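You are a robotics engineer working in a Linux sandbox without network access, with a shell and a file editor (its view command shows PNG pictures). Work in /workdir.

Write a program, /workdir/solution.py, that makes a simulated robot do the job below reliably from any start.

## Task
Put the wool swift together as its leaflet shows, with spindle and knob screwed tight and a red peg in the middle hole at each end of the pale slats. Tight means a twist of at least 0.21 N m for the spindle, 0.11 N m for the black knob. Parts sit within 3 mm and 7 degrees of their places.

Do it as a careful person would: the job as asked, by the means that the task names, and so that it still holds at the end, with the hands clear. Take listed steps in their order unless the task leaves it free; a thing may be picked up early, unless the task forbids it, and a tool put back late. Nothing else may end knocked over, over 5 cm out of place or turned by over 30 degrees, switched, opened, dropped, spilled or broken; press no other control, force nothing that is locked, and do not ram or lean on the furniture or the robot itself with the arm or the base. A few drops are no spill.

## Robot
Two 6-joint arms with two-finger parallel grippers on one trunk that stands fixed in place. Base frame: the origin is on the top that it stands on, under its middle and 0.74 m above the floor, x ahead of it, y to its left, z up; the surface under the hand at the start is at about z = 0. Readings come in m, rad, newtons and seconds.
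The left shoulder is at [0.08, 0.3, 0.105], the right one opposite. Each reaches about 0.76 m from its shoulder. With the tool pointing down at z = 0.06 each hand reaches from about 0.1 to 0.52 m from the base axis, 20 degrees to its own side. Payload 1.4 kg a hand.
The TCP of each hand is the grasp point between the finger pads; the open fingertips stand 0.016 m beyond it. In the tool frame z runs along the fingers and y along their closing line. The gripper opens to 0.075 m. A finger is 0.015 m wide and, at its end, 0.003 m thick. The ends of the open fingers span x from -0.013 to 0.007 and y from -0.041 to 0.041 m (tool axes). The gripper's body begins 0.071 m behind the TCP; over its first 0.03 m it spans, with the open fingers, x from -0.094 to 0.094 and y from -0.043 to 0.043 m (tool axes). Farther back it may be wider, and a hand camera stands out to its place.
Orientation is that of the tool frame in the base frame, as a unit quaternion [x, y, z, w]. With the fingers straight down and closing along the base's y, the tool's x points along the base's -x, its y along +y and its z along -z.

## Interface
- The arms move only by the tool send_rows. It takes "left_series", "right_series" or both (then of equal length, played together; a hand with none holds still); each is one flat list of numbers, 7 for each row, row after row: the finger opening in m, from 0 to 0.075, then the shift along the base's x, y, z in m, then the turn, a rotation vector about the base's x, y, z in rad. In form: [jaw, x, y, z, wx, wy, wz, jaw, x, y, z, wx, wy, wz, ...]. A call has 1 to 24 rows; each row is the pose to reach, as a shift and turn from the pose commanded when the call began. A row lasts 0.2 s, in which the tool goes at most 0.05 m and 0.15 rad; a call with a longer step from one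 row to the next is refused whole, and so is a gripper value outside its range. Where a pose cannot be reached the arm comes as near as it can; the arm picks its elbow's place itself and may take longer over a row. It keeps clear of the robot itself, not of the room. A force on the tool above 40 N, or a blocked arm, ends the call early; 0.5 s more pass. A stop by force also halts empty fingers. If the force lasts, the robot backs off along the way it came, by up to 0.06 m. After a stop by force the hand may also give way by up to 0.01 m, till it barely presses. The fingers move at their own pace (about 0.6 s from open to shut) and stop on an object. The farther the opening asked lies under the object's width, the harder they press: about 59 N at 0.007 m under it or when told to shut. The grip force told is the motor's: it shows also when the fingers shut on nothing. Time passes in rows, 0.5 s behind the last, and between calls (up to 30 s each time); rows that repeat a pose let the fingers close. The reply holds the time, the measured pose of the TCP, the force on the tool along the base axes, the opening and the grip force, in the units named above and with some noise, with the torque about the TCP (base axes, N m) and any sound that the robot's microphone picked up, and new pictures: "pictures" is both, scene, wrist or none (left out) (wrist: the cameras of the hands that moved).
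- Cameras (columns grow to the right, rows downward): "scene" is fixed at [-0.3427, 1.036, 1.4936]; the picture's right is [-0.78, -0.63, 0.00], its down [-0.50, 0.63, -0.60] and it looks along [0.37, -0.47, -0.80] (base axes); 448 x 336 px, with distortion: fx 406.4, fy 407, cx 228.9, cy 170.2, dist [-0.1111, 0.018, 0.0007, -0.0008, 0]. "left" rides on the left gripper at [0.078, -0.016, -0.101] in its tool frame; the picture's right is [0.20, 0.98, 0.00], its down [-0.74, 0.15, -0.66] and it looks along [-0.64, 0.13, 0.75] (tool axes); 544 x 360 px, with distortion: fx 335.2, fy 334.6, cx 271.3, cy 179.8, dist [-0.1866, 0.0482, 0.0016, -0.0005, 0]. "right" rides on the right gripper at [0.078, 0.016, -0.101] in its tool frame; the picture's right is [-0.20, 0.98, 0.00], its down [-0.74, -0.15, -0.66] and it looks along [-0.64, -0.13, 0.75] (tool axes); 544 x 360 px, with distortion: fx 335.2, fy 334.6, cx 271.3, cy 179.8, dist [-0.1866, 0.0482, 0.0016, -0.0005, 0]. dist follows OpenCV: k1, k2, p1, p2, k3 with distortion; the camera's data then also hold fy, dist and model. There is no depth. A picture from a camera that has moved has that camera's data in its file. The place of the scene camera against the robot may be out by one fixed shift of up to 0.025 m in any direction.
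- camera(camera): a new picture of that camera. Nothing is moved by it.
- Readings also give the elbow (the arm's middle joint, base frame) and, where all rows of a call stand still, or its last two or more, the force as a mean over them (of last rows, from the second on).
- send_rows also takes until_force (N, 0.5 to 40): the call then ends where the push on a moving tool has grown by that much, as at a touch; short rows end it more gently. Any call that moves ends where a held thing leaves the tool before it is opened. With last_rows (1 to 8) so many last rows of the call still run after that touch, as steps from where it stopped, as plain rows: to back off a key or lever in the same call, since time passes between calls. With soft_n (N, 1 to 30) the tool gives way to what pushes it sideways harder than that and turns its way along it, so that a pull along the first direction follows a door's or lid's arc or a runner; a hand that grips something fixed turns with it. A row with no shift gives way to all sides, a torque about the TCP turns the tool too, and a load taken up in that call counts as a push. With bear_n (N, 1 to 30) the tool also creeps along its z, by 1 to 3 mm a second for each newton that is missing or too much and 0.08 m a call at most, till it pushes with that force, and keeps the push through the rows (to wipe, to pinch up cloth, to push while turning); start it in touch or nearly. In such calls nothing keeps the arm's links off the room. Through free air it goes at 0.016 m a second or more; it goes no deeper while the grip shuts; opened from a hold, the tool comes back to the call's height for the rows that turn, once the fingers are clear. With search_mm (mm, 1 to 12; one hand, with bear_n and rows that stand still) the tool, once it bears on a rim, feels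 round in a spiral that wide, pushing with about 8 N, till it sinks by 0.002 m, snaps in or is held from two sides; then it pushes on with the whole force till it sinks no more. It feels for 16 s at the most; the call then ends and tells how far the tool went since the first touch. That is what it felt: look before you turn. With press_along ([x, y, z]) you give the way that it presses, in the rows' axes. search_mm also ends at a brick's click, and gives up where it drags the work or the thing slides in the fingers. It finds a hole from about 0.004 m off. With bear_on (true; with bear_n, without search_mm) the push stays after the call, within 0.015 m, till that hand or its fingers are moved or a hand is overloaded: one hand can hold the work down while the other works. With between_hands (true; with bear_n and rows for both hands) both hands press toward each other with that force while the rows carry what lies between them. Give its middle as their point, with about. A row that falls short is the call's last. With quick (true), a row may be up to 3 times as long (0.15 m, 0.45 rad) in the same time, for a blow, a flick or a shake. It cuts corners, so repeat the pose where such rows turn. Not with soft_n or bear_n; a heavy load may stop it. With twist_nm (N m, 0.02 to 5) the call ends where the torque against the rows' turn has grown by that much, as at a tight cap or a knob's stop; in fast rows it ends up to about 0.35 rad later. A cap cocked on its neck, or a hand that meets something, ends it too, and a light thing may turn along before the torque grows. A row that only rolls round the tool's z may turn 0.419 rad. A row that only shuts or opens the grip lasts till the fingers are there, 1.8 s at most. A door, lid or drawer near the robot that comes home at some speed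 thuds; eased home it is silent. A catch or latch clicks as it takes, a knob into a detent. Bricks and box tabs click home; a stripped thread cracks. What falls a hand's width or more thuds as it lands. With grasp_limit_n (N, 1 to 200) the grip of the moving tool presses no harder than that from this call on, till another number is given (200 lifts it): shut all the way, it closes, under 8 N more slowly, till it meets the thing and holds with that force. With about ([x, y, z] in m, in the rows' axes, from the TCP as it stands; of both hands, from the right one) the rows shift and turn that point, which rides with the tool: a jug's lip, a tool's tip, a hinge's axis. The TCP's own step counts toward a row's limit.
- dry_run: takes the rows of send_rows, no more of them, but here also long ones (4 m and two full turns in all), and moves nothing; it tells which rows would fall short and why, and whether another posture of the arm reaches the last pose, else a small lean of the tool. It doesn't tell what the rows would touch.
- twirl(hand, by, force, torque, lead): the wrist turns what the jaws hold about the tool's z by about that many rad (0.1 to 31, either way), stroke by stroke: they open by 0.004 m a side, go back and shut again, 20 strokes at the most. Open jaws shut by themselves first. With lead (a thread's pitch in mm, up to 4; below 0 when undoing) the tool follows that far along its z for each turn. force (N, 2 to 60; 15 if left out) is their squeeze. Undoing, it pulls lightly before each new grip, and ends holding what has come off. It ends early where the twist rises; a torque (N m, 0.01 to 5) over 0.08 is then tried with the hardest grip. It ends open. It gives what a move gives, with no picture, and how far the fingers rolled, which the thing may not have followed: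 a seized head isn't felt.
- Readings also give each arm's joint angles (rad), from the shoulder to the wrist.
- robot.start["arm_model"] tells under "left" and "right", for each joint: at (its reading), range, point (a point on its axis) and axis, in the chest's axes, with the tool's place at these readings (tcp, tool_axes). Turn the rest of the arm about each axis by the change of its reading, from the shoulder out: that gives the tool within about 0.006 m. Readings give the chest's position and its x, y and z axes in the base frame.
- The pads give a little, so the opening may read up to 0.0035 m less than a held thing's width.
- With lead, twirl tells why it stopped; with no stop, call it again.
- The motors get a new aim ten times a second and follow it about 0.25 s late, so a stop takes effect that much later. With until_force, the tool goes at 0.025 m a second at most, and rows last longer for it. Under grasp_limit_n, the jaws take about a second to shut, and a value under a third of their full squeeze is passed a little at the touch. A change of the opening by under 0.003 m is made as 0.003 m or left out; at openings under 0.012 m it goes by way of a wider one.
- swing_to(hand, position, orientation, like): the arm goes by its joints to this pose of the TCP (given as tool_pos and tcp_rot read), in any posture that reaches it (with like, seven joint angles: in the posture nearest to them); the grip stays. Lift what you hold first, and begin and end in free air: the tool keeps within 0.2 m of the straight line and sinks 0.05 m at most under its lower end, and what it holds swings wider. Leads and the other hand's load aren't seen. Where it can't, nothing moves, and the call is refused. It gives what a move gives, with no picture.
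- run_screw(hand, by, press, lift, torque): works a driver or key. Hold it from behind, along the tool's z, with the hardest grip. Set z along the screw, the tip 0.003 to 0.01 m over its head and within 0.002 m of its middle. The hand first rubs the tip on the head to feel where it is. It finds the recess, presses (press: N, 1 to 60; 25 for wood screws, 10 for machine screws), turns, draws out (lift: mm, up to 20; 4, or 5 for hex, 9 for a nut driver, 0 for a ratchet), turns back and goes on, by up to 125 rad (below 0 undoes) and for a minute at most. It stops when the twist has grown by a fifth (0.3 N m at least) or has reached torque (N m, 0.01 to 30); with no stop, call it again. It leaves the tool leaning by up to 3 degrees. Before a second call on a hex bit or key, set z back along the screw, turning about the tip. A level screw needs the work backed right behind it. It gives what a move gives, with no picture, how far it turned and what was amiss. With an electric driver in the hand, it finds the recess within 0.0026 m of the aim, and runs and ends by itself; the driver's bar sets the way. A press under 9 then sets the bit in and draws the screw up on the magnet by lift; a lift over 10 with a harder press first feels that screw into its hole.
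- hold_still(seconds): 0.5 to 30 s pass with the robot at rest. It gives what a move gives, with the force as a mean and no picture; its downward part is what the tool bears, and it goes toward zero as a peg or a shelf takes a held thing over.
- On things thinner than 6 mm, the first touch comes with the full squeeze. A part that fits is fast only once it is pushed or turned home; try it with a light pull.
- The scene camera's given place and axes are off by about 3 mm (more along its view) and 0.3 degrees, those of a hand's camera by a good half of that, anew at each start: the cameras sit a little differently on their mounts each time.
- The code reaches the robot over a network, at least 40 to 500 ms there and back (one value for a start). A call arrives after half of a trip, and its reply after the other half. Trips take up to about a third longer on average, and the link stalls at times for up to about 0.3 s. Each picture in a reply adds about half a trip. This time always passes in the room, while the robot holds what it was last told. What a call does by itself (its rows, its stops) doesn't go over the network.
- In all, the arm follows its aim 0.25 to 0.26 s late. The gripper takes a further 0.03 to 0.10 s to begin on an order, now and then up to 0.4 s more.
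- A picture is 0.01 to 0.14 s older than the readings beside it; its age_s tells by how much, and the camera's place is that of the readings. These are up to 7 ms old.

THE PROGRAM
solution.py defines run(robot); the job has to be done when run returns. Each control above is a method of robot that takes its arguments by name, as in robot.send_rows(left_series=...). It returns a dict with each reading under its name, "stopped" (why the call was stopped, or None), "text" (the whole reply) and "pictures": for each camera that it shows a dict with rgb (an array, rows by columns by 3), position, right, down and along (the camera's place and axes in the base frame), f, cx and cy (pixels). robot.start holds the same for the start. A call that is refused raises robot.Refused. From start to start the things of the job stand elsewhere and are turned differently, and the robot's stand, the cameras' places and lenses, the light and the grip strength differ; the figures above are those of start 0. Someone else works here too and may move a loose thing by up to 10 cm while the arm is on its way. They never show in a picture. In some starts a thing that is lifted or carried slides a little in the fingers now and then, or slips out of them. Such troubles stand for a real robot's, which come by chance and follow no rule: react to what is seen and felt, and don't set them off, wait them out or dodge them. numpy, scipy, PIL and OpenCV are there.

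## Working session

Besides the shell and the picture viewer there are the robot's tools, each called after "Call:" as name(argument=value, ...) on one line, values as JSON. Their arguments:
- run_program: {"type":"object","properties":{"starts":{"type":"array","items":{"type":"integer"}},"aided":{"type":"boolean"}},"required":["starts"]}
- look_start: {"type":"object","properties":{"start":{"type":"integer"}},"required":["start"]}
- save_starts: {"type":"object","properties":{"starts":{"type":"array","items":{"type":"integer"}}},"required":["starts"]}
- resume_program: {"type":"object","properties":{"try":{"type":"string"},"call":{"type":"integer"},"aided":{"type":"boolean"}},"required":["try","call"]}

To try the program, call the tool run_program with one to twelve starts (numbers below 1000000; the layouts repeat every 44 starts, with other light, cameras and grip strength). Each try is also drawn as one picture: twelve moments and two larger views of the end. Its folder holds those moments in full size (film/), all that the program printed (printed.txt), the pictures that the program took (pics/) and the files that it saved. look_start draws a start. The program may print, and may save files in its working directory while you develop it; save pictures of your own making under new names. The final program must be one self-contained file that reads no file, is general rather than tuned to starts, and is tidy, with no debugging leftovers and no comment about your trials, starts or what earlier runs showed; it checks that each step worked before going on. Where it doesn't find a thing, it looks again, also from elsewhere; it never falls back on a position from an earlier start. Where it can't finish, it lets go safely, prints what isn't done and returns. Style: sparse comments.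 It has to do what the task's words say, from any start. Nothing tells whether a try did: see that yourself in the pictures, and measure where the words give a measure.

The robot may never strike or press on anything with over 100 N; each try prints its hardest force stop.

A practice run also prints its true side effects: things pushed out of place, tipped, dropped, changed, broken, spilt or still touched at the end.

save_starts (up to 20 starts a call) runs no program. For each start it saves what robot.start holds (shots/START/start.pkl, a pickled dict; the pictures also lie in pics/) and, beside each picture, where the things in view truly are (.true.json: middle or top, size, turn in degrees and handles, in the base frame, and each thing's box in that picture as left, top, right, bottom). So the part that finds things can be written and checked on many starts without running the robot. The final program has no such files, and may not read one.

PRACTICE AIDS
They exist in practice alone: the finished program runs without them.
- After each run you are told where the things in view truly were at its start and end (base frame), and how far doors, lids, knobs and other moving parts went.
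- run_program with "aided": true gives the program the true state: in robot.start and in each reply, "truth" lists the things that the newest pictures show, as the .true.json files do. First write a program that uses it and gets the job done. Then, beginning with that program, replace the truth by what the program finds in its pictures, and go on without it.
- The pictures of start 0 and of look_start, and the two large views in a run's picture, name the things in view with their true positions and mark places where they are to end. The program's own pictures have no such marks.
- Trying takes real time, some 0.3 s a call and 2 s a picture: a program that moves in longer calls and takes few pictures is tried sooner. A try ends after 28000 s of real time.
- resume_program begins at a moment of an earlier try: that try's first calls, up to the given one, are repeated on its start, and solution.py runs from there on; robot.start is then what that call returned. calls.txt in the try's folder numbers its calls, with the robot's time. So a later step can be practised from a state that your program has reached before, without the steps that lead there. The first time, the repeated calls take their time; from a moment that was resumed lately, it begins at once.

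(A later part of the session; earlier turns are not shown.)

```bash
cd /workdir; cat src/07z_site.py; cat tmp/fall.py
```

```text
# ---------------------------------------------------------------- where the swift is built

# A part's place on its anchor; the height above it where the two meet; how closely to aim there,
# in mm and degrees of heading; and its play once it is in.
Seat = namedtuple("Seat", "anchor local depth aim play")
# The height above its seat where a screwed part first rests, where to grip it, and the torque to read.
Thread = namedtuple("Thread", "length grip torque")
THREADS = {SPINDLE: Thread(0.005, 0.041, 0.42), KNOB: Thread(0.008, 0.027, 0.25)}
LEAD = 0.00125 / (2 * np.pi)
BEARING = 15
RELAY = 5
TRIES = 9


def leaflet_order(world):
    """The parts that go onto the base slat, each with its seat."""
    def seat(anchor, x, z, yaw, depth, aim, play):
        return Seat(anchor, flat(x * MM, 0, yaw * DEG, z * MM), depth * MM, aim,
                    np.r_[0.35 * MM, 0.35 * MM, 0.25 * MM, np.array(play) * DEG])

    holes = [seat(slat, x, 2, 0, 16, (0.6, 8), (1, 1, 0)) for slat in (world.lower, world.upper) for x in (122, -122)]
    return {world.cross: seat(world.base, 0, 0, 90, 9, (0.4, 0.6), (0.1, 0.1, 0.9)),
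            world.spindle: seat(world.base, 0, 3, 0, 15, (0.6, 8), (0.3, 0.3, 0)),
            world.discs[0]: seat(world.spindle, 0, 41, 0, 47, (0.7, 8), (0.3, 0.3, 0)),
            world.lower: seat(world.spindle, 0, 50, 45, 38, (0.7, 2), (1.5, 1.5, 6)),
            world.upper: seat(world.lower, 0, 0, 90, 29, (0.7, 1), (0.4, 0.4, 0.9)),
            world.discs[1]: seat(world.spindle, 0, 68, 0, 20, (0.7, 8), (0.7, 0.7, 0)),
            world.knob: seat(world.spindle, 0, 78, 0, 10, (0.6, 8), (0.3, 0.3, 0)),
            **dict(zip(world.pegs, holes))}


def laid_out(world, site):
    """The poses of all parts of a swift whose base slat lies at the site."""
    poses = {world.base: site}
    for body, seat in leaflet_order(world).items():
        poses[body] = poses[seat.anchor] @ seat.local
    return poses


def seatings(world, body, T, seat, gone=(), ghost=()):
    """The ratings for fitting a part; the knob has to be held from above for its first turn."""
    places = ratings(world, body, T, HOVER + (seat.depth if seat else HOVER), gone, ghost)
    for costs, tools, _ in places:
        costs[(tools[:, 2, 2] > -0.9) & (body.shape is KNOB)] = np.inf
    return places


def distance_map(space, z):
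    """A function from places to how far the nearest obstacle is at some height."""
    distances = space.distance(TABLE[::2, ::2] + Z * z, space.boxes + GUARDED.placed())
    return lambda P: ndimage.map_coordinates(distances, np.moveaxis((P - TABLE[0, 0])[..., :2] / (2 * CELL), -1, 0),
                                             order=1, mode="nearest")


def spokes(sites, yaw, length):
    """Points along a slat, for many sites given as x, y and heading."""
    along = np.c_[np.cos(sites[:, 2] + yaw), np.sin(sites[:, 2] + yaw), np.zeros(len(sites))]
    return (sites * (1, 1, 0))[:, None] + np.linspace(-1, 1, 17)[:, None] * (length / 2 - 0.01) * along[:, None]


def in_the_way(world, sites, margin=0.042):
    """For each small part on the table, whether it lies too near a swift at each of the sites."""
    dark = np.hstack([spokes(sites, yaw, 0.28) for yaw in (0, np.pi / 2)])
    both = np.hstack([dark] + [spokes(sites, yaw * np.pi / 4, 0.34) for yaw in (1, 3)])
    small = {world.spindle: dark, world.discs[0]: dark, world.discs[1]: both, world.knob: both}
    return {body: clearance(points * (1, 1, 0) + Z * 0.008, body.shape.placed(body.T), 0, 0.05).min(1) < margin
            for body, points in small.items() if body.known and body.parent is None}


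def rough_costs(world, sites):
    """A first rating of many sites, by the room round them and their distance from the arms."""
    crowded = in_the_way(world, sites)
    costs = RELAY * sum(crowded.values(), np.zeros(len(sites)))
    for gone, z, yaws, length in (([], 0.009, [0], 0.28), ([world.cross], 0.009, [2], 0.28),
                                  ([world.cross, world.lower, world.upper], 0.062, [1, 3], 0.34)):
        space = Space(world, world.arms[0], [world.base, *crowded, *gone], parked=True)
        distance = distance_map(space, z)
        room = np.min([distance(spokes(sites, yaw * np.pi / 4, length)).min(1) for yaw in yaws], 0) - 0.02
        costs += np.where(room < 0.006, np.inf, 4 * ramp(room, 0.035, 0.006) ** 2)
    near, far = np.sort([norm(sites[:, :2] - foot(side)[:2], axis=1) for side in SIDES.values()], 0)
    return costs + 40 * np.maximum(abs(near - 0.265) - 0.04, 0) + 10 * np.maximum(far - 0.38, 0)


def appraise(world, site, limit):
    """What it costs to build the swift at a site, step by step; it gives up beyond the limit."""
    poses, order, gone, ghost, total = laid_out(world, site), leaflet_order(world), [], [], 0
    for body, T in poses.items():
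        if body in order or norm(T - body.T) > 0.001:
            places = seatings(world, body, T, order.get(body), gone, ghost)
            cost = 2 * RELAY + min(rating[0].min() for rating in places)
            if body is world.pegs[0]:
                peg_picks = [ratings(world, peg, peg.T, LIFT, gone, ghost) for peg in world.pegs if peg.known]
            if body.shape is PEG:
                cost = min([cost] + [cheapest(holds(world, body, picks, places)) for picks in peg_picks])
            elif body.known:
                cost = min(cost, cheapest(holds(world, body, ratings(world, body, body.T, LIFT, gone, ghost), places)))
            total += min(cost, 50)
        ghost, gone = ghost + body.shape.placed(T), gone + [body] * (body.shape is not PEG)
        if body.shape in THREADS:
            thread = THREADS[body.shape]
            sweeps = [stroke(Space(world, arm, gone, ghost, True), T[:3, 3] + Z * (thread.grip + thread.length))
                      for arm in world.arms]
            total += 12 / (max(first - last for first, last in sweeps) + 0.2) - 3.6
        if total > limit:
            break
    return total


def choose_site(world):
    """The best place for the base slat; the discs are put in the order that suits it."""
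    grid = itertools.product(np.arange(0.16, 0.42, 0.0125), np.arange(-0.4, 0.5, 0.0125), np.arange(24) * np.pi / 24)
    sites = np.vstack([(*world.base.T[:2, 3], heading(world.base.T)), list(grid)])
    costs = []
    for _ in world.discs:
        costs.append(np.hstack([rough_costs(world, some) for some in np.array_split(sites, 6)]))
        world.discs.reverse()
    discs, swapped, costs = world.discs, np.argmin(costs, 0), np.min(costs, 0)
    best, left = (np.inf, world.base.T, discs), costs.copy()
    for _ in range(24):
        i = np.argmin(left)
        if left[i] + 8 >= best[0]:
            break
        world.discs = discs[::-1] if swapped[i] else discs
        cost = costs[i] + appraise(world, flat(*sites[i]), best[0] - costs[i])
        world.trace.append((sites[i], costs[i], cost))  # dev
        best = min(best, (cost, flat(*sites[i]), world.discs), key=lambda entry: entry[0])
        apart = norm(sites[:, :2] - sites[i, :2], axis=1) / 0.05 + abs(wrap(sites[:, 2] - sites[i, 2], np.pi)) / 0.6
        left += 6 * ramp(apart, 1.5, 0.5)
    world.discs = best[2]
    return best[1]


def takings(world, body):
    """The ratings for taking a part from where it is; a held one has only the grasp that it is in."""
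    if not body.held:
        return ratings(world, body, body.T, clearing(world, body))
    used = np.r_[np.zeros(len(grasps(body.shape)), bool), True]
    return [(np.where(used & (arm is body.parent), 0, np.inf), used, used) for arm in world.arms]


def stopover(world, body, site, height=0.0):
    """A free place on the table from which a part can go on to its seat: the cost, and the way to just over it."""
    poses, order, shape = laid_out(world, site), leaflet_order(world), body.shape
    parts = [part for part in poses if part.shape is not PEG or part is body]
    earlier = [part for part in parts[:parts.index(body)] if not part.seat]
    ghost = [box for part in earlier for box in part.shape.placed(poses[part])]
    picks = takings(world, body)
    places = seatings(world, body, poses[body], order.get(body), earlier, ghost)
    space = Space(world, world.arms[0], [body], [box for part in parts for box in part.shape.placed(poses[part])], True)
    maps, options = [distance_map(space, z) for z in (0.008, 0.06)], []
    for release in shape.rests + shape.tips:
        rest = max(shape.rests, key=lambda rest: rest[2, :3] @ release[2, :3])
        righting = body.T[2, 2] < min(0.9, rest[2, 2] + 0.3)
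        if not (release is shape.rests[0] or shape is PEG or righting):
            continue
        upright = len(shape.flanks) and abs(release[2, 2]) > 0.9
        spots = np.array(list(itertools.product(np.arange(0.1, 0.5, 0.02), np.arange(-0.56, 0.6, 0.02),
                                                np.arange(1 if upright else 12) * np.pi / 6)))
        balls = shape.balls[::max(len(shape.balls) // 10, 1)]
        P = np.array([apply(flat(*spot) @ release, balls[:, :3]) for spot in spots])
        room = (np.min([distance(P) for distance in maps], 0) - balls[:, 3]).min(1)
        costs = np.where(room < 0.014, np.inf, 3 * ramp(room, 0.045, 0.014)) + 6 * (rest is not release)
        for rating in (picks, places):
            costs += np.min([min(cost.min(), 9) + 25 * np.maximum(
                abs(norm(spots[:, :2] - foot(arm.side)[:2], axis=1) - 0.31) - 0.09, 0)
                for arm, (cost, _, _) in zip(world.arms, rating)], 0)
        wanted = 15 if upright else 40
        for i in np.argsort(costs + world.rng.uniform(0, 1.5, len(spots)))[:5 * wanted]:
            spot = flat(*spots[i])
            if np.isinf(costs[i]):
                break
            ways = holds(world, body, picks, ratings(world, body, raised(spot @ release, height)))
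            if ways:
                onward = cheapest(holds(world, body, ratings(world, body, spot @ rest, LIFT, earlier, ghost), places))
                options.append((ways[0].cost + min(onward, 30 + 10 * (1 - rest[2, 2])) + costs[i] / 2, ways[0]))
                wanted -= 1
            if not wanted:
                break
    return min(options, key=lambda option: option[0], default=(np.inf, None))


def open_seats(world, shape):
    """The seats that a part of this shape could be in by now."""
    return [seat for part, seat in leaflet_order(world).items()
            if part.shape is shape and (seat.anchor.seat or seat.anchor is world.base)]


def clearing(world, body):
    """How far a part has to be lifted to come free."""
    offsets = [((inv(seat.anchor.T @ seat.local) @ body.T)[:3, 3], seat.depth) for seat in open_seats(world, body.shape)]
    return max([LIFT] + [depth + HOVER - offset[2] for offset, depth in offsets
                         if norm(offset[:2]) < 0.005 and offset[2] > -0.005])


def handle(world, swings):
    """The best hold on a peg for taking the pale slats through some swings, that peg and its shifts."""
    ways = []
    for peg in (peg for peg in world.pegs if peg.seat):
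        shifts = np.array([pose((swing @ peg.T - peg.T)[:3, 3]) for swing in swings])
        rated = ratings(world, peg, peg.T, 0)
        for hold in holds(world, peg, rated, rated):
            q = hold.arm.solve(shifts @ hold.pick)
            space = Space(world, hold.arm, [world.lower, world.upper, peg], parked=True)
            if hold.arm.leeway(q).min() > 0.08 and space.room(q, hand_balls(hold.arm.side, hold.gap)).min() > 0.003:
                ways.append((hold, peg, shifts))
    if not ways:
        raise Blocked("neither hand can swing the pale slats")
    return min(ways, key=lambda way: way[0].cost)
from mock import *
import io,contextlib
class FB(MB):
    def put(s,a,T):
        b=a.load; super().put(a,T)
        rest=max(b.shape.rests,key=lambda r:r[2,:3]@b.T[2,:3]) if not len(b.shape.flanks) else max(b.shape.rests,key=lambda r:-abs(r[2,2]-b.T[2,2]))
        if abs(rest[2,2]-b.T[2,2])>0.01 or not len(b.shape.flanks) and abs(rest[2,1]-b.T[2,1])>0.01:
            up=rest[2,:3] if not len(b.shape.flanks) else unit(b.T[2,:3]*(1,1,0))*np.sqrt(1-rest[2,2]**2)+Z*rest[2,2]
            m=b.shape.middle(b.T); T=pose(R=between(b.T[:3,:3]@up,Z)@b.T[:3,:3]); T[:3,3]=m-b.shape.middle(T); T[2,3]=rest[2,3] if len(b.shape.flanks) else T[2,3]+b.shape.middle(rest)[2]-b.shape.middle(T)[2]
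            b.local=T
        s.log.append(f'{b.T[2,2]:.1f}')
rng=np.random.default_rng(int(sys.argv[2]))
for name in sys.argv[3:]:
  for k in range(int(sys.argv[1])):
    lay=int(rng.integers(0,22)); w=truth_world(lay); fill(w); j=FB(w)
    part,r=name.split(':'); b=getattr(w,part); b=b[0] if isinstance(b,list) else b
    with contextlib.redirect_stdout(io.StringIO()):
        j.persist(j.lay_base)
        order=list(leaflet_order(w)); n=order.index(b) if b in order[:7] else 7
        if part=='discs': n=2
        for i in range(n): j.persist(j.stack,i)
        if part=='discs': b=w.discs[0]
        while True:
            T=flat(rng.uniform(0.15,0.45),rng.uniform(-0.3,0.4),rng.uniform(0,6.3))@b.shape.rests[int(r)]
            sp=Space(w,w.arms[0],[b])
            if sp.distance(apply(T,b.shape.balls[:,:3]),sp.boxes).min()>0.012: break
        b.reset(None,T,spread(1,1)); j.log=[]; t=time.time(); core.TRIES=2
        try: j.persist(j.stack,n) if n<7 else j.persist(j.add_peg); res='ok'
        except Trouble as e: res='FAIL '+str(e)
        core.TRIES=9
    print(name,lay,(T[:2,3]*1000).round(),res,f'{time.time()-t:.0f}s',' '.join(x.replace('relay ','>')[:9] for x in j.log)[:150],flush=True)
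```

```bash
cd /workdir; cat src/03_shapes.py
```

```text
# ---------------------------------------------------------------- shapes (given in mm)

AROUND = np.array([turn(Z * a) @ X for a in np.arange(12) * np.pi / 6])


class Shape:
    """Edges to look for, and a bulk of rounded boxes: middle, half size, corner radius."""

    def __init__(self, colour, boxes):
        self.colour, self.boxes = colour, np.array(boxes, float).reshape(-1, 7) * MM
        # An edge sample: point, tangent, both face normals, sharp, in the part's colour, faceted.
        self.edges, self.flanks = np.zeros((0, 15)), np.zeros((0, 6))
        # The poses that it can rest in, that it tips over from into a better one, and that it takes on the block.
        self.rests, self.tips, self.perches = [np.eye(4)], [], []
        self.solids, balls = np.zeros((len(self.boxes), 14, 4)), [np.zeros((0, 4))]
        for planes, (middle, half, (r,)) in zip(self.solids, (np.split(b, [3, 6]) for b in self.boxes)):
            planes[:, :3] = np.vstack([AROUND, Z, -Z])
            reach = np.r_[abs(AROUND) @ (half - r) + 0.966 * r, half[2], half[2]]
            planes[:, 3] = -reach - planes[:, :3] @ middle
            size = half.min()
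            if r > size:
                grid = np.vstack([AROUND * (r - size), (0, 0, 0)])
            else:
                grid = np.array(list(itertools.product(*(
                    np.linspace(size - h, h - size, min(1 + int(1.5 * (h - size) / size + 0.9), 15))
                    for h in half))))
            balls.append(np.c_[grid + middle, np.full(len(grid), size)])
        self.balls = np.vstack(balls)

    def add(self, *columns):
        n = len(columns[0])
        rows = np.hstack([np.broadcast_to(c, (n, 3)) for c in columns])
        self.edges = np.vstack([self.edges, rows * np.r_[MM, MM, MM, np.ones(12)]])

    def line(self, a, b, n1, n2, step=3):
        n = max(1, round(norm(b - a) / step))
        self.add(a + np.outer((np.arange(n) + 0.5) / n, b - a), unit(b - a), n1, n2, (1, 1, 0))

    def ring(self, x, y, z, r, n1, n2, flags=(1, 1, 0)):
        a = np.linspace(0, 2 * np.pi, max(16, int(3 * r)), endpoint=False)
        out = np.c_[np.cos(a), np.sin(a), 0 * a]
        self.add(out * r + (x, y, z), np.cross(Z, out), out * n1[0] + Z * n1[1],
                 out * n2[0] + Z * n2[1], flags)

    def hole(self, x, y, z, r, up=1):
        self.ring(x, y, z, r, (0, up), (0, up))

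    def prism(self, section, half_width, step=3):
        """The edges of an outline in x and z, counterclockwise, drawn out along y."""
        corners = np.array([(x, 0, z) for x, z in section], float)
        sides = np.roll(corners, -1, 0) - corners
        normals = unit(np.cross(Y, sides))
        for i, (a, side) in enumerate(zip(corners, sides)):
            for y in (-Y, Y):
                self.line(a + y * half_width, a + side + y * half_width, normals[i], y, step)
            if side @ normals[i - 1] < 0:
                self.line(a - Y * half_width, a + Y * half_width, normals[i - 1], normals[i], step)
        return self

    def rolled(self, degrees):
        """The pose, rolled about x, in which it just touches the table."""
        R = turn(X * degrees * DEG)
        points = self.edges[:, :3] @ R.T
        return pose((0, -points[:, 1].mean(), -points[:, 2].min()), R)

    def middle(self, T):
        return apply(T, self.balls[:, :3].mean(0))

    def placed(self, T=np.eye(4)):
        return [(inv(T @ pose(box[:3])), box[3:6], box[6]) for box in self.boxes]

    def outline(self, eye):
        """The edge samples that face the eye, and which of them lie on the silhouette."""
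        rows = [self.edges]
        r, z, nr, nz, tinted, faceted = self.flanks.T
        c = (nr * r - nz * (eye[2] - z)) / (nr * np.hypot(*eye[:2]) + 1e-12)
        for way in (-1, 1):
            a = np.arctan2(eye[1], eye[0]) + way * np.arccos(np.clip(c, -1, 1))
            out = np.c_[np.cos(a), np.sin(a), 0 * a]
            normal = out * nr[:, None] + np.outer(nz, Z)
            rows.append(np.c_[out * r[:, None] + np.outer(z, Z), np.outer(nr, Z) - out * nz[:, None],
                              normal, normal, 0 * a, tinted, faceted][abs(c) < 0.95])
        E = np.vstack(rows)
        sight = unit(eye - E[:, :3])
        a, b = (sight * E[:, 6:9]).sum(1), (sight * E[:, 9:12]).sum(1)
        rim = (a * b < 0) | (np.arange(len(E)) >= len(self.edges))
        keep = np.where(E[:, 12] > 0, np.maximum(a, b) > 0.08, rim)
        return E[keep], rim[keep]


def clearance(points, boxes, radii=0.0, limit=9.0):
    """The distance from balls to the nearest box, up to a limit; a box is its inverse pose, half size and radius."""
    P = np.ascontiguousarray(points.reshape(-1, 3).T, np.float32)
    radii = np.broadcast_to(radii, points.shape[:-1]).astype(np.float32).ravel()
    nearest, low, high = np.full(len(radii), limit, np.float32), P - radii - limit, P + radii + limit
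    for Ti, half, r in boxes:
        middle, size = -Ti[:3, 3] @ Ti[:3, :3], half @ abs(Ti[:3, :3])
        i = np.flatnonzero(((low < np.float32(middle + size)[:, None]) & (high > np.float32(middle - size)[:, None])).all(0))
        if len(i):
            x, y, z = abs(Ti[:3, :3] @ P[:, i] + Ti[:3, 3:]) - (half - (r, r, 0))[:, None]
            d = np.sqrt(np.maximum(x, 0) ** 2 + np.maximum(y, 0) ** 2) + np.minimum(np.maximum(x, y), 0) - r
            d = np.sqrt(np.maximum(d, 0) ** 2 + np.maximum(z, 0) ** 2) + np.minimum(np.maximum(d, z), 0)
            nearest[i] = np.minimum(nearest[i], d - radii[i])
    return nearest.reshape(points.shape[:-1])


def slat(colour, length, notch_up, bore, holes=()):
    h, n = length / 2, 17.6
    low = 0 if notch_up else 9
    shape = Shape(colour, [(s * (h + n) / 2, 0, 9, (h - n) / 2, 17, 9, 0) for s in (-1, 1)]
                  + [(0, 0, low + 4.5, n, 17, 4.5, 0)])
    section = [(-h, 0), (h, 0), (h, 18), (n, 18), (n, 9), (-n, 9), (-n, 18), (-h, 18)]
    shape.prism(section if notch_up else [(x, 18 - z) for x, z in section[::-1]], 17)
    shape.hole(0, 0, low + 9, bore / 2)
    shape.hole(0, 0, low, bore / 2, -1)
    for x in holes:
        for side, up in itertools.product((-1, 1), (-1, 1)):
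            shape.hole(side * x, 0, 9 + 9 * up, 5.5, up)
    shape.rests += [shape.rolled(90), shape.rolled(180)]
    shape.tips = [shape.rolled(35), shape.rolled(111)]
    return shape


def turned(colour, profile, barrels, steel=0, faceted=99):
    """A round part from its profile (radius, height) and barrels (radius, bottom, top)."""
    shape = Shape(colour, [(0, 0, (a + b) / 2, r, r, (b - a) / 2, r) for r, a, b in barrels])
    points = np.array(profile, float)
    steps = np.diff(points, axis=0)
    normals = unit(steps[:, ::-1] * (1, -1))
    for i in range(1, len(steps)):
        r, z = points[i]
        flags = (r > steel, r > faceted)
        if steps[i] @ normals[i - 1] < 0:
            shape.ring(0, 0, z, r, normals[i - 1], normals[i], (normals[i] @ normals[i - 1] < 0.5, *flags))
        n = round(steps[i, 1] / 2)
        rows = [(*(points[i] + steps[i] * (k + 0.5) / n) * MM, *normals[i], *flags) for k in range(n)]
        shape.flanks = np.vstack([shape.flanks] + rows)
    return shape


def fingers(gap):
    """The edges of the fingers that their own camera sees."""
    shape = Shape("black", [])
    for s in (-1, 1):
        pad, tip, neck, root, knee, heel = (np.array(
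            [(6.23, 1.7, 15.63), (6.23, 2.8, 15.63), (6.23, 7.6, -11.67), (6.23, 21.47, -45),
             (-23, 1.06, -1), (-42.54, 1.06, -30)]) + Y * gap / MM / 2) * (1, s, 1)
        shape.line(pad, (pad + tip) / 2, X, Z, 0.2)
        shape.line(tip + 0.06 * (neck - tip), neck, X, Y * s, 1.5)
        shape.line(neck, root, X, Y * s, 1.5)
        shape.line(knee, heel, -Y * s, -X, 1.5)
    return shape


def hand_solids(gap):
    """What the gripper hides from its own camera."""
    tip = [(7, 0, 17), (-5, 0, 17), (7, 3.7, 17)]
    neck = [(7, 8.4, -11), (-31, 0, -11), (7, 0, -11), (-31, 5, -11)]
    root = [(7, 24.5, -50), (7, 25, -70), (7, 0, -70), (-65, 0, -62), (-65, 15, -62), (-65, 0, -70)]
    lumps = [(np.array(lump) * MM + Y * gap / 2) * (1, s, 1)
             for s in (-1, 1) for lump in (tip + neck, neck + root)]
    lumps.append(np.array(list(itertools.product((-90, 8), (-65, 65), (-61, -90)))) * MM)
    return np.array([np.resize(np.unique(ConvexHull(lump).equations.round(6), axis=0), (14, 4))
                     for lump in lumps])


BASE = slat("dark", 280, True, 8.3)
CROSS = slat("dark", 280, False, 10)
LOWER = slat("pale", 340, True, 11, (90, 122, 154))
UPPER = slat("pale", 340, False, 11, (90, 122, 154))
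SPINDLE = turned("dark", [(0, 0), (2.8, 0), (3.8, 1.2), (3.8, 15), (14.7, 15), (15.7, 16), (15.7, 40), (14.7, 41),
                          (5, 41), (5, 77), (3.9, 78), (3.9, 86.8), (2.8, 88), (0, 88)],
                 [(4, 0, 15), (16, 15, 41), (5, 41, 78), (4, 78, 88)], steel=6, faceted=14)
DISC = turned("white", [(0, 0), (20, 0), (20, 9), (0, 9)], [(20, 0, 9)])
DISC.hole(0, 0, 9, 5.5)
DISC.hole(0, 0, 0, 5.5, -1)
KNOB = turned("black", [(0, 0), (11, 0), (11, 12.3), (15.7, 12.3), (15.7, 26), (14, 28), (0, 28)],
              [(11, 0, 12.3), (15.7, 12.3, 26.5)], faceted=13)
KNOB.hole(0, 0, 0, 4.2, -1)
PEG = turned("red", [(0, 0), (3.3, 0), (4.9, 2.5), (4.9, 16), (8.4, 16), (8.4, 94.5), (10.8, 99.5), (9.7, 106.3),
                     (6.5, 109), (0, 110)], [(5, 0, 16), (8.4, 16, 109), (10.5, 99, 106)])
BLOCK = Shape("pale", [(0, 0, 13, 80, 52, 13, 0)]).prism([(-80, 0), (80, 0), (80, 26), (-80, 26)], 52)
BLOCK_PEGS = [flat(x * MM, y * MM, 0, 10 * MM) for x in (1.5, 58.5) for y in (-30, 30)]
BLOCK_SPINDLE = flat(-56 * MM, 0, 0, 11 * MM)
LEAFLET = Shape("white", [(70, 0, 148.5, 70, 210, 148.5, 0)])
for ends, outward in (([(0, -210, 0), (0, 210, 0)], -Z), ([(0, -210, 297), (0, 210, 297)], Z),
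                      ([(0, -210, 0), (0, -210, 297)], -Y), ([(0, 210, 0), (0, 210, 297)], Y)):
    LEAFLET.line(*np.array(ends, float), -X, unit(X + 0.2 * outward), 8)


def lying(height, middle, slope=0.0):
    return pose(Z * height * MM, turn(Y * (np.pi / 2 - slope))) @ pose(-Z * middle * MM)


LEAFLET.rests = [pose(R=turn(Y * 26.8 * DEG))]
SPINDLE.rests, SPINDLE.perches = [lying(16, 28)], [pose(Z * 11 * MM)]
PEG.rests, PEG.tips = [lying(9.6, 62, 0.035)], [lying(18, 62)]
KNOB.rests += [KNOB.rolled(90), KNOB.rolled(180)]
DISC.rests, DISC.tips = [np.eye(4), DISC.rolled(90)], [DISC.rolled(40)]

UPPER_ARM = Shape(None, [(0, 0, -110, 40, 45, 150, 30)])
FOREARM = Shape(None, [(-125, 0, -5, 165, 42, 45, 0)])
HAND = Shape(None, [(-44, 0, -150, 45, 45, 70, 45), (-44, 0, -75, 54, 62, 32, 0), (-25, 0, -14, 33, 52, 30, 0)])
HAND_CAMERA = Shape(None, [(45, 0, -110, 55, 35, 20, 0)])
STAND = Shape(None, [(0, 0, 40, 60, 60, 40, 60), (-15, 0, 400, 45, 45, 400, 45)]
              + [box for y in (-300, 300) for box in ((60, y, 6, 37, 101, 6, 0), (62, y, 70, 50, 50, 70, 50))])
# The robot refuses to take a hand, or what it holds, any nearer to the feet of its arms.
GUARDED = Shape(None, [box for y in (-300, 300) for box in ((59, y, 34, 44, 111, 34, 15), (62, y, 90, 66, 66, 90, 66))])
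```

```bash
cd /workdir; cat src/10_task.py
```

```text
# ---------------------------------------------------------------- the job

MISHAPS = (Trouble, np.linalg.LinAlgError)


def seated(body, seat):
    """Whether a part lies in its seat, as far as the cameras have seen; pegs rock with their slats."""
    if body.lost or body.parent is not seat.anchor:
        return False
    offset = inv(seat.local) @ body.local
    allowed = np.array([4, 4, 6] if body.shape is PEG else [2.5, 2.5, 2.5]) * MM
    return norm(offset[:3, 3] / allowed) < 1 and offset[2, 2] > np.cos(5 * DEG)


class Builder(Fitter):
    """Follows the leaflet, trying each step anew from whatever state a mishap has left."""

    def __init__(self, robot):
        super().__init__(robot)
        self.site, self.tried, self.fallen = None, [], []

    def persist(self, step, *arguments):
        self.tried = []
        for attempt in range(TRIES):
            try:
                if attempt:
                    self.free_hands(attempt % 3 == 0)
                while self.fallen:
                    self.locate(self.fallen.pop())
                return step(*arguments)
            except MISHAPS as mishap:
                last = mishap
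                self.note("TROUBLE", mishap)
                print("Trying again: %s." % mishap)
        raise last

    def free_hands(self, wholly):
        """Takes the hands out from among things; wholly, they also put down what they hold."""
        world = self.world
        self.driver.call("hold_still", seconds=0.5)
        world.jostle()
        for arm in world.arms:
            if arm.load and not self.gripping(arm):
                arm.load.attach(None)
                self.fallen.append(arm.load)
                arm.load.known, arm.load = False, None
            if not arm.load and not arm.jaw:
                self.driver.jaws(arm, max(arm.gap + 0.015, arm.hold.parting))
        for arm in sorted(world.arms, key=lambda arm: bool(arm.load)):
            self.withdraw(arm)
            if world.other(arm).load:
                self.park(arm)
        if wholly:
            with contextlib.suppress(Blocked):
                self.set_aside()

    def set_aside(self, but=None):
        """Puts what the hands hold down on a free place."""
        for arm in self.world.arms:
            if arm.load not in (None, but):
                self.park(self.world.other(arm))
                ways = (stopover(self.world, arm.load, self.site, height)[1] for height in (0, 0.003, 0.008))
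                hold = next(filter(None, ways), None)
                if hold is None:
                    raise Blocked("there is no place to put the %s down" % arm.load.name)
                arm.hold = arm.hold._replace(place=hold.place, parting=hold.parting)
                self.put(arm, hold.place @ inv(hold.grasp.tool))

    def move(self, body, hold):
        self.pick(body, hold)
        self.put(hold.arm, hold.place @ inv(hold.grasp.tool))

    def fetch(self, body, seat):
        """Gets a part into a hand that can take it to its seat or the site, by way of other places if need be."""
        def worth(hold):
            return hold.cost + sum(1.5 for arm, tool in self.tried
                                   if arm is hold.arm and np.allclose(tool, hold.grasp.tool))

        world = self.world
        self.set_aside(body)
        for _ in range(9):
            if body.lost:
                self.locate(body)
            places = seatings(world, body, seat.anchor.T @ seat.local if seat else self.site, seat)
            way = min(holds(world, body, takings(world, body), places), key=worth, default=None)
            if body.held and way:
                way.arm.hold = way.arm.hold._replace(place=way.place, parting=way.parting)
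                return way.arm
            if body.held:
                self.set_aside()
                continue
            direct = worth(way) if way else np.inf
            cost, detour = stopover(world, body, self.site) if direct > RELAY else (np.inf, None)
            self.note("fetch", body.name, direct, cost)
            if cost + 2 < direct:
                self.move(body, detour)
            elif way:
                self.note("hold", way.arm.name, way.grasp.tool[:3, 3] * 1000, np.arctan2(way.grasp.tool[0, 2], -way.grasp.tool[2, 2]), way.gap)
                self.tried.append((way.arm, way.grasp.tool))
                self.pick(body, way)
            else:
                body.missed = True
                break
        raise Trouble("the %s cannot be taken to its place" % body.name)

    def clear_site(self, margin):
        """Moves small parts out of the way of the swift."""
        world = self.world
        for body, crowded in in_the_way(world, np.array([(*self.site[:2, 3], heading(self.site))]), margin).items():
            if crowded[0] and not any(arm.load for arm in world.arms):
                if body.lost:
                    self.locate(body)
                hold = stopover(world, body, self.site)[1]
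                if hold:
                    self.move(body, hold)

    def lay_base(self):
        world, base = self.world, self.world.base
        self.set_aside()
        if base.lost:
            self.locate(base)
        self.site = choose_site(world)
        self.note("site", self.site[:2, 3] * 1000, heading(self.site) / DEG)
        self.clear_site(0.042)
        if norm(self.site - base.T) > 0.05:
            self.put(self.fetch(base, None), self.site)
        if base.lost:
            raise Trouble("the base slat is not where it was put")
        self.site = base.T

    def regain_base(self):
        """Finds the base slat if it has been moved; while it is bare, its site is then chosen anew."""
        world, base, cross, sights = self.world, self.world.base, self.world.cross, []
        for _ in range(3):
            if base.known and base.missed and not base.held:
                sight, _ = self.inspect(base.T[:3, 3], 0.36, world.bodies(), sights)
                sights += [sight] * (sight is not None)
        covered = cross.parent is base or not cross.held and clearance(
            apply(base.T, BASE.balls[:, :3]), CROSS.placed(cross.T), BASE.balls[:, 3]).min() < 0
        if base.held or not covered and (base.lost or displaced(base.T, self.site)):
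            self.lay_base()
        elif not base.known:
            self.locate(base)
        self.site = base.T

    def install(self, body, seat):
        """Takes a part from wherever it is into its seat, and checks that it stays there."""
        world, thread = self.world, THREADS.get(body.shape)
        self.regain_base()
        if body.lost:
            self.locate(body)
        offset = (body.local - seat.local)[:3, 3]
        started = thread and body.parent is seat.anchor and norm(offset[:2]) < 0.002 and offset[2] < seat.depth
        if not started and not seated(body, seat):
            self.clear_site(0.028)
            self.insert(self.fetch(body, seat), seat, thread)
        if thread:
            self.screw(body, seat)
            self.confirm(body)
        self.note("placed", body.name, (body.local - seat.local)[:3, 3] * 1000, np.arccos(min(body.local[2, 2], 1)) / DEG, heading(body.local) / DEG)
        if not seated(body, seat):
            raise Trouble("the %s does not sit right" % body.name)
        if len(body.shape.flanks):
            body.reset(seat.anchor, seat.local, seat.play)
        body.seat = seat._replace(local=min(spins(body.shape, seat.local), key=lambda T: norm(T - body.local)))
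        self.done(body.name)

    def insert(self, arm, seat, thread):
        """Carries the held part to its seat, fits it and lets it go."""
        world, body, anchor = self.world, arm.load, seat.anchor.T
        if world.base.missed or displaced(world.base.T, self.site):
            raise Trouble("the base slat is not where it was")
        turned = seat._replace(local=inv(anchor) @ self.carry(arm, anchor @ seat.local, seat.depth + HOVER))
        self.mate(arm, turned, thread.length if thread else 0)
        if thread and arm.T[2, 2] < -0.85:
            self.park(world.other(arm))
            self.start_thread(arm, pose(apply(seat.anchor.T, seat.local[:3, 3])))
        self.let_go(arm)
        released = inv(seat.anchor.T) @ body.T
        height = np.clip((released - seat.local)[2, 3], 0, thread.length) if thread else 0
        body.reset(seat.anchor, pose(seat.local[:3, 3] + Z * height, turn(Z * heading(released))),
                   spread(np.array([0.6, 0.6, 3 if body.shape is PEG else 1.5]), 1))
        world.jostle()
        self.confirm(body, self.back_off(arm))

    def confirm(self, body, seen=()):
        """Looks from other sides till a part has been seen where it should be; returns what was seen last."""
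        sights = []
        for _ in range(3):
            if body not in seen:
                sight, seen = self.inspect(body.shape.middle(body.T), 0.24, [body], sights)
                sights += [sight] * (sight is not None)
        if body not in seen:
            body.missed = True
            raise Trouble("the %s is not to be seen in its place" % body.name)
        return seen

    def stack(self, index):
        world = self.world
        if not world.discs[0].known and world.discs[1].known:
            world.discs.reverse()
        self.install(*list(leaflet_order(world).items())[index])

    def add_peg(self):
        """Fills the hole that is hardest to reach, with a stray peg if there is one."""
        world = self.world
        loose = [peg for peg in world.pegs if not peg.seat]
        if world.lower.missed:
            self.confirm(world.lower)
        if len(loose) < 4 and abs(self.skew()) > 15 * DEG and not any(peg.held for peg in loose):
            self.square_up()
        for peg in loose:
            if peg.lost:
                self.locate(peg)
        loose = [peg for peg in loose if peg.held] or [peg for peg in loose if peg.parent is not world.block] or loose
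        picks, options = {peg: takings(world, peg) for peg in loose}, []
        for seat in list(leaflet_order(world).values())[-4:]:
            T = seat.anchor.T @ seat.local
            filling = next((peg for peg in world.pegs if not peg.held and norm((peg.T - T)[:3, 3]) < 0.012), None)
            if filling is None:
                places = seatings(world, loose[0], T, seat)
                costs = [cheapest(holds(world, peg, picks[peg], places)) + 5 * peg.T[0, 3] for peg in loose]
                easiest = min(cost.min() for cost, _, _ in places)
                rank = min(costs) + 10 * T[0, 3] if np.isfinite(min(costs)) else -easiest
                options.append((rank, loose[np.argmin(costs)], seat))
            elif not filling.seat and not any(peg.held for peg in loose):
                return self.install(filling, seat)
        self.install(*max(options, key=lambda option: option[0])[1:])

    def skew(self):
        return wrap(heading(self.world.lower.local) - np.pi / 4, np.pi / 2)

    def square_up(self):
        """Swings the pale slats, by a peg, to lie midway between the dark ones."""
        world = self.world
        for _ in range(6):
            self.confirm(world.lower)
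            self.note("square", self.skew() / DEG)
            if abs(self.skew()) < 3 * DEG:
                return
            angle = -np.clip(self.skew(), -0.35, 0.35)
            hold, peg, shifts = handle(world, about(world.spindle.T, np.linspace(0, angle, 3 + int(abs(angle) / 0.035))))
            self.grip(peg, hold)
            self.driver.follow({hold.arm: self.driver.posture(hold.arm, shifts @ hold.arm.T)}, touching=True)
            world.lower.local = world.lower.local @ flat(0, 0, angle)
            self.let_go(hold.arm)
            world.jostle()
            self.back_off(hold.arm)
        raise Trouble("the pale slats do not lie midway between the dark ones")

    def review(self):
        """Looks the pegs over; one that has left its hole counts as not done."""
        seen = {}
        self.world.jostle()
        for peg in self.world.pegs:
            with contextlib.suppress(Trouble):
                seen.update(self.confirm(peg, seen))
            if not seated(peg, peg.seat):
                peg.seat = None
        return all(peg.seat for peg in self.world.pegs)

    def done(self, what):
        print("Done: %s." % what)

    def build(self):
        world = self.world
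        self.survey()
        self.persist(self.lay_base)
        self.done(world.base.name)
        for index in range(7):
            self.persist(self.stack, index)
        for _ in range(3):
            while not all(peg.seat for peg in world.pegs):
                self.persist(self.add_peg)
            self.persist(self.square_up)
            if self.review():
                return
        raise Trouble("the pegs do not stay in their holes")

    def retire(self):
        """Leaves the hands empty and clear; what finds no free place is lowered onto what is under it."""
        for _ in range(3):
            with contextlib.suppress(*MISHAPS):
                self.free_hands(True)
                break
        for arm in self.world.arms:
            if arm.load:
                with contextlib.suppress(*MISHAPS):
                    self.driver.line(arm, raised(arm.T, -lowest(arm.T[None], self.driver.balls(arm))[0]), until_force=15)
                arm.load.attach(None)
                self.let_go(arm)
        for arm in self.world.arms * 2:
            with contextlib.suppress(*MISHAPS):
                self.withdraw(arm)
                self.park(arm)


def run(robot):
    builder = Builder(robot)
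    try:
        builder.build()
        print("The wool swift is put together.")
    except MISHAPS as mishap:
        undone = [body.name for body in leaflet_order(builder.world) if not body.seat]
        print("Giving up: %s. Not done: %s." % (mishap, ", ".join(undone) or "setting the pale slats square"))
    finally:
        builder.retire()
```

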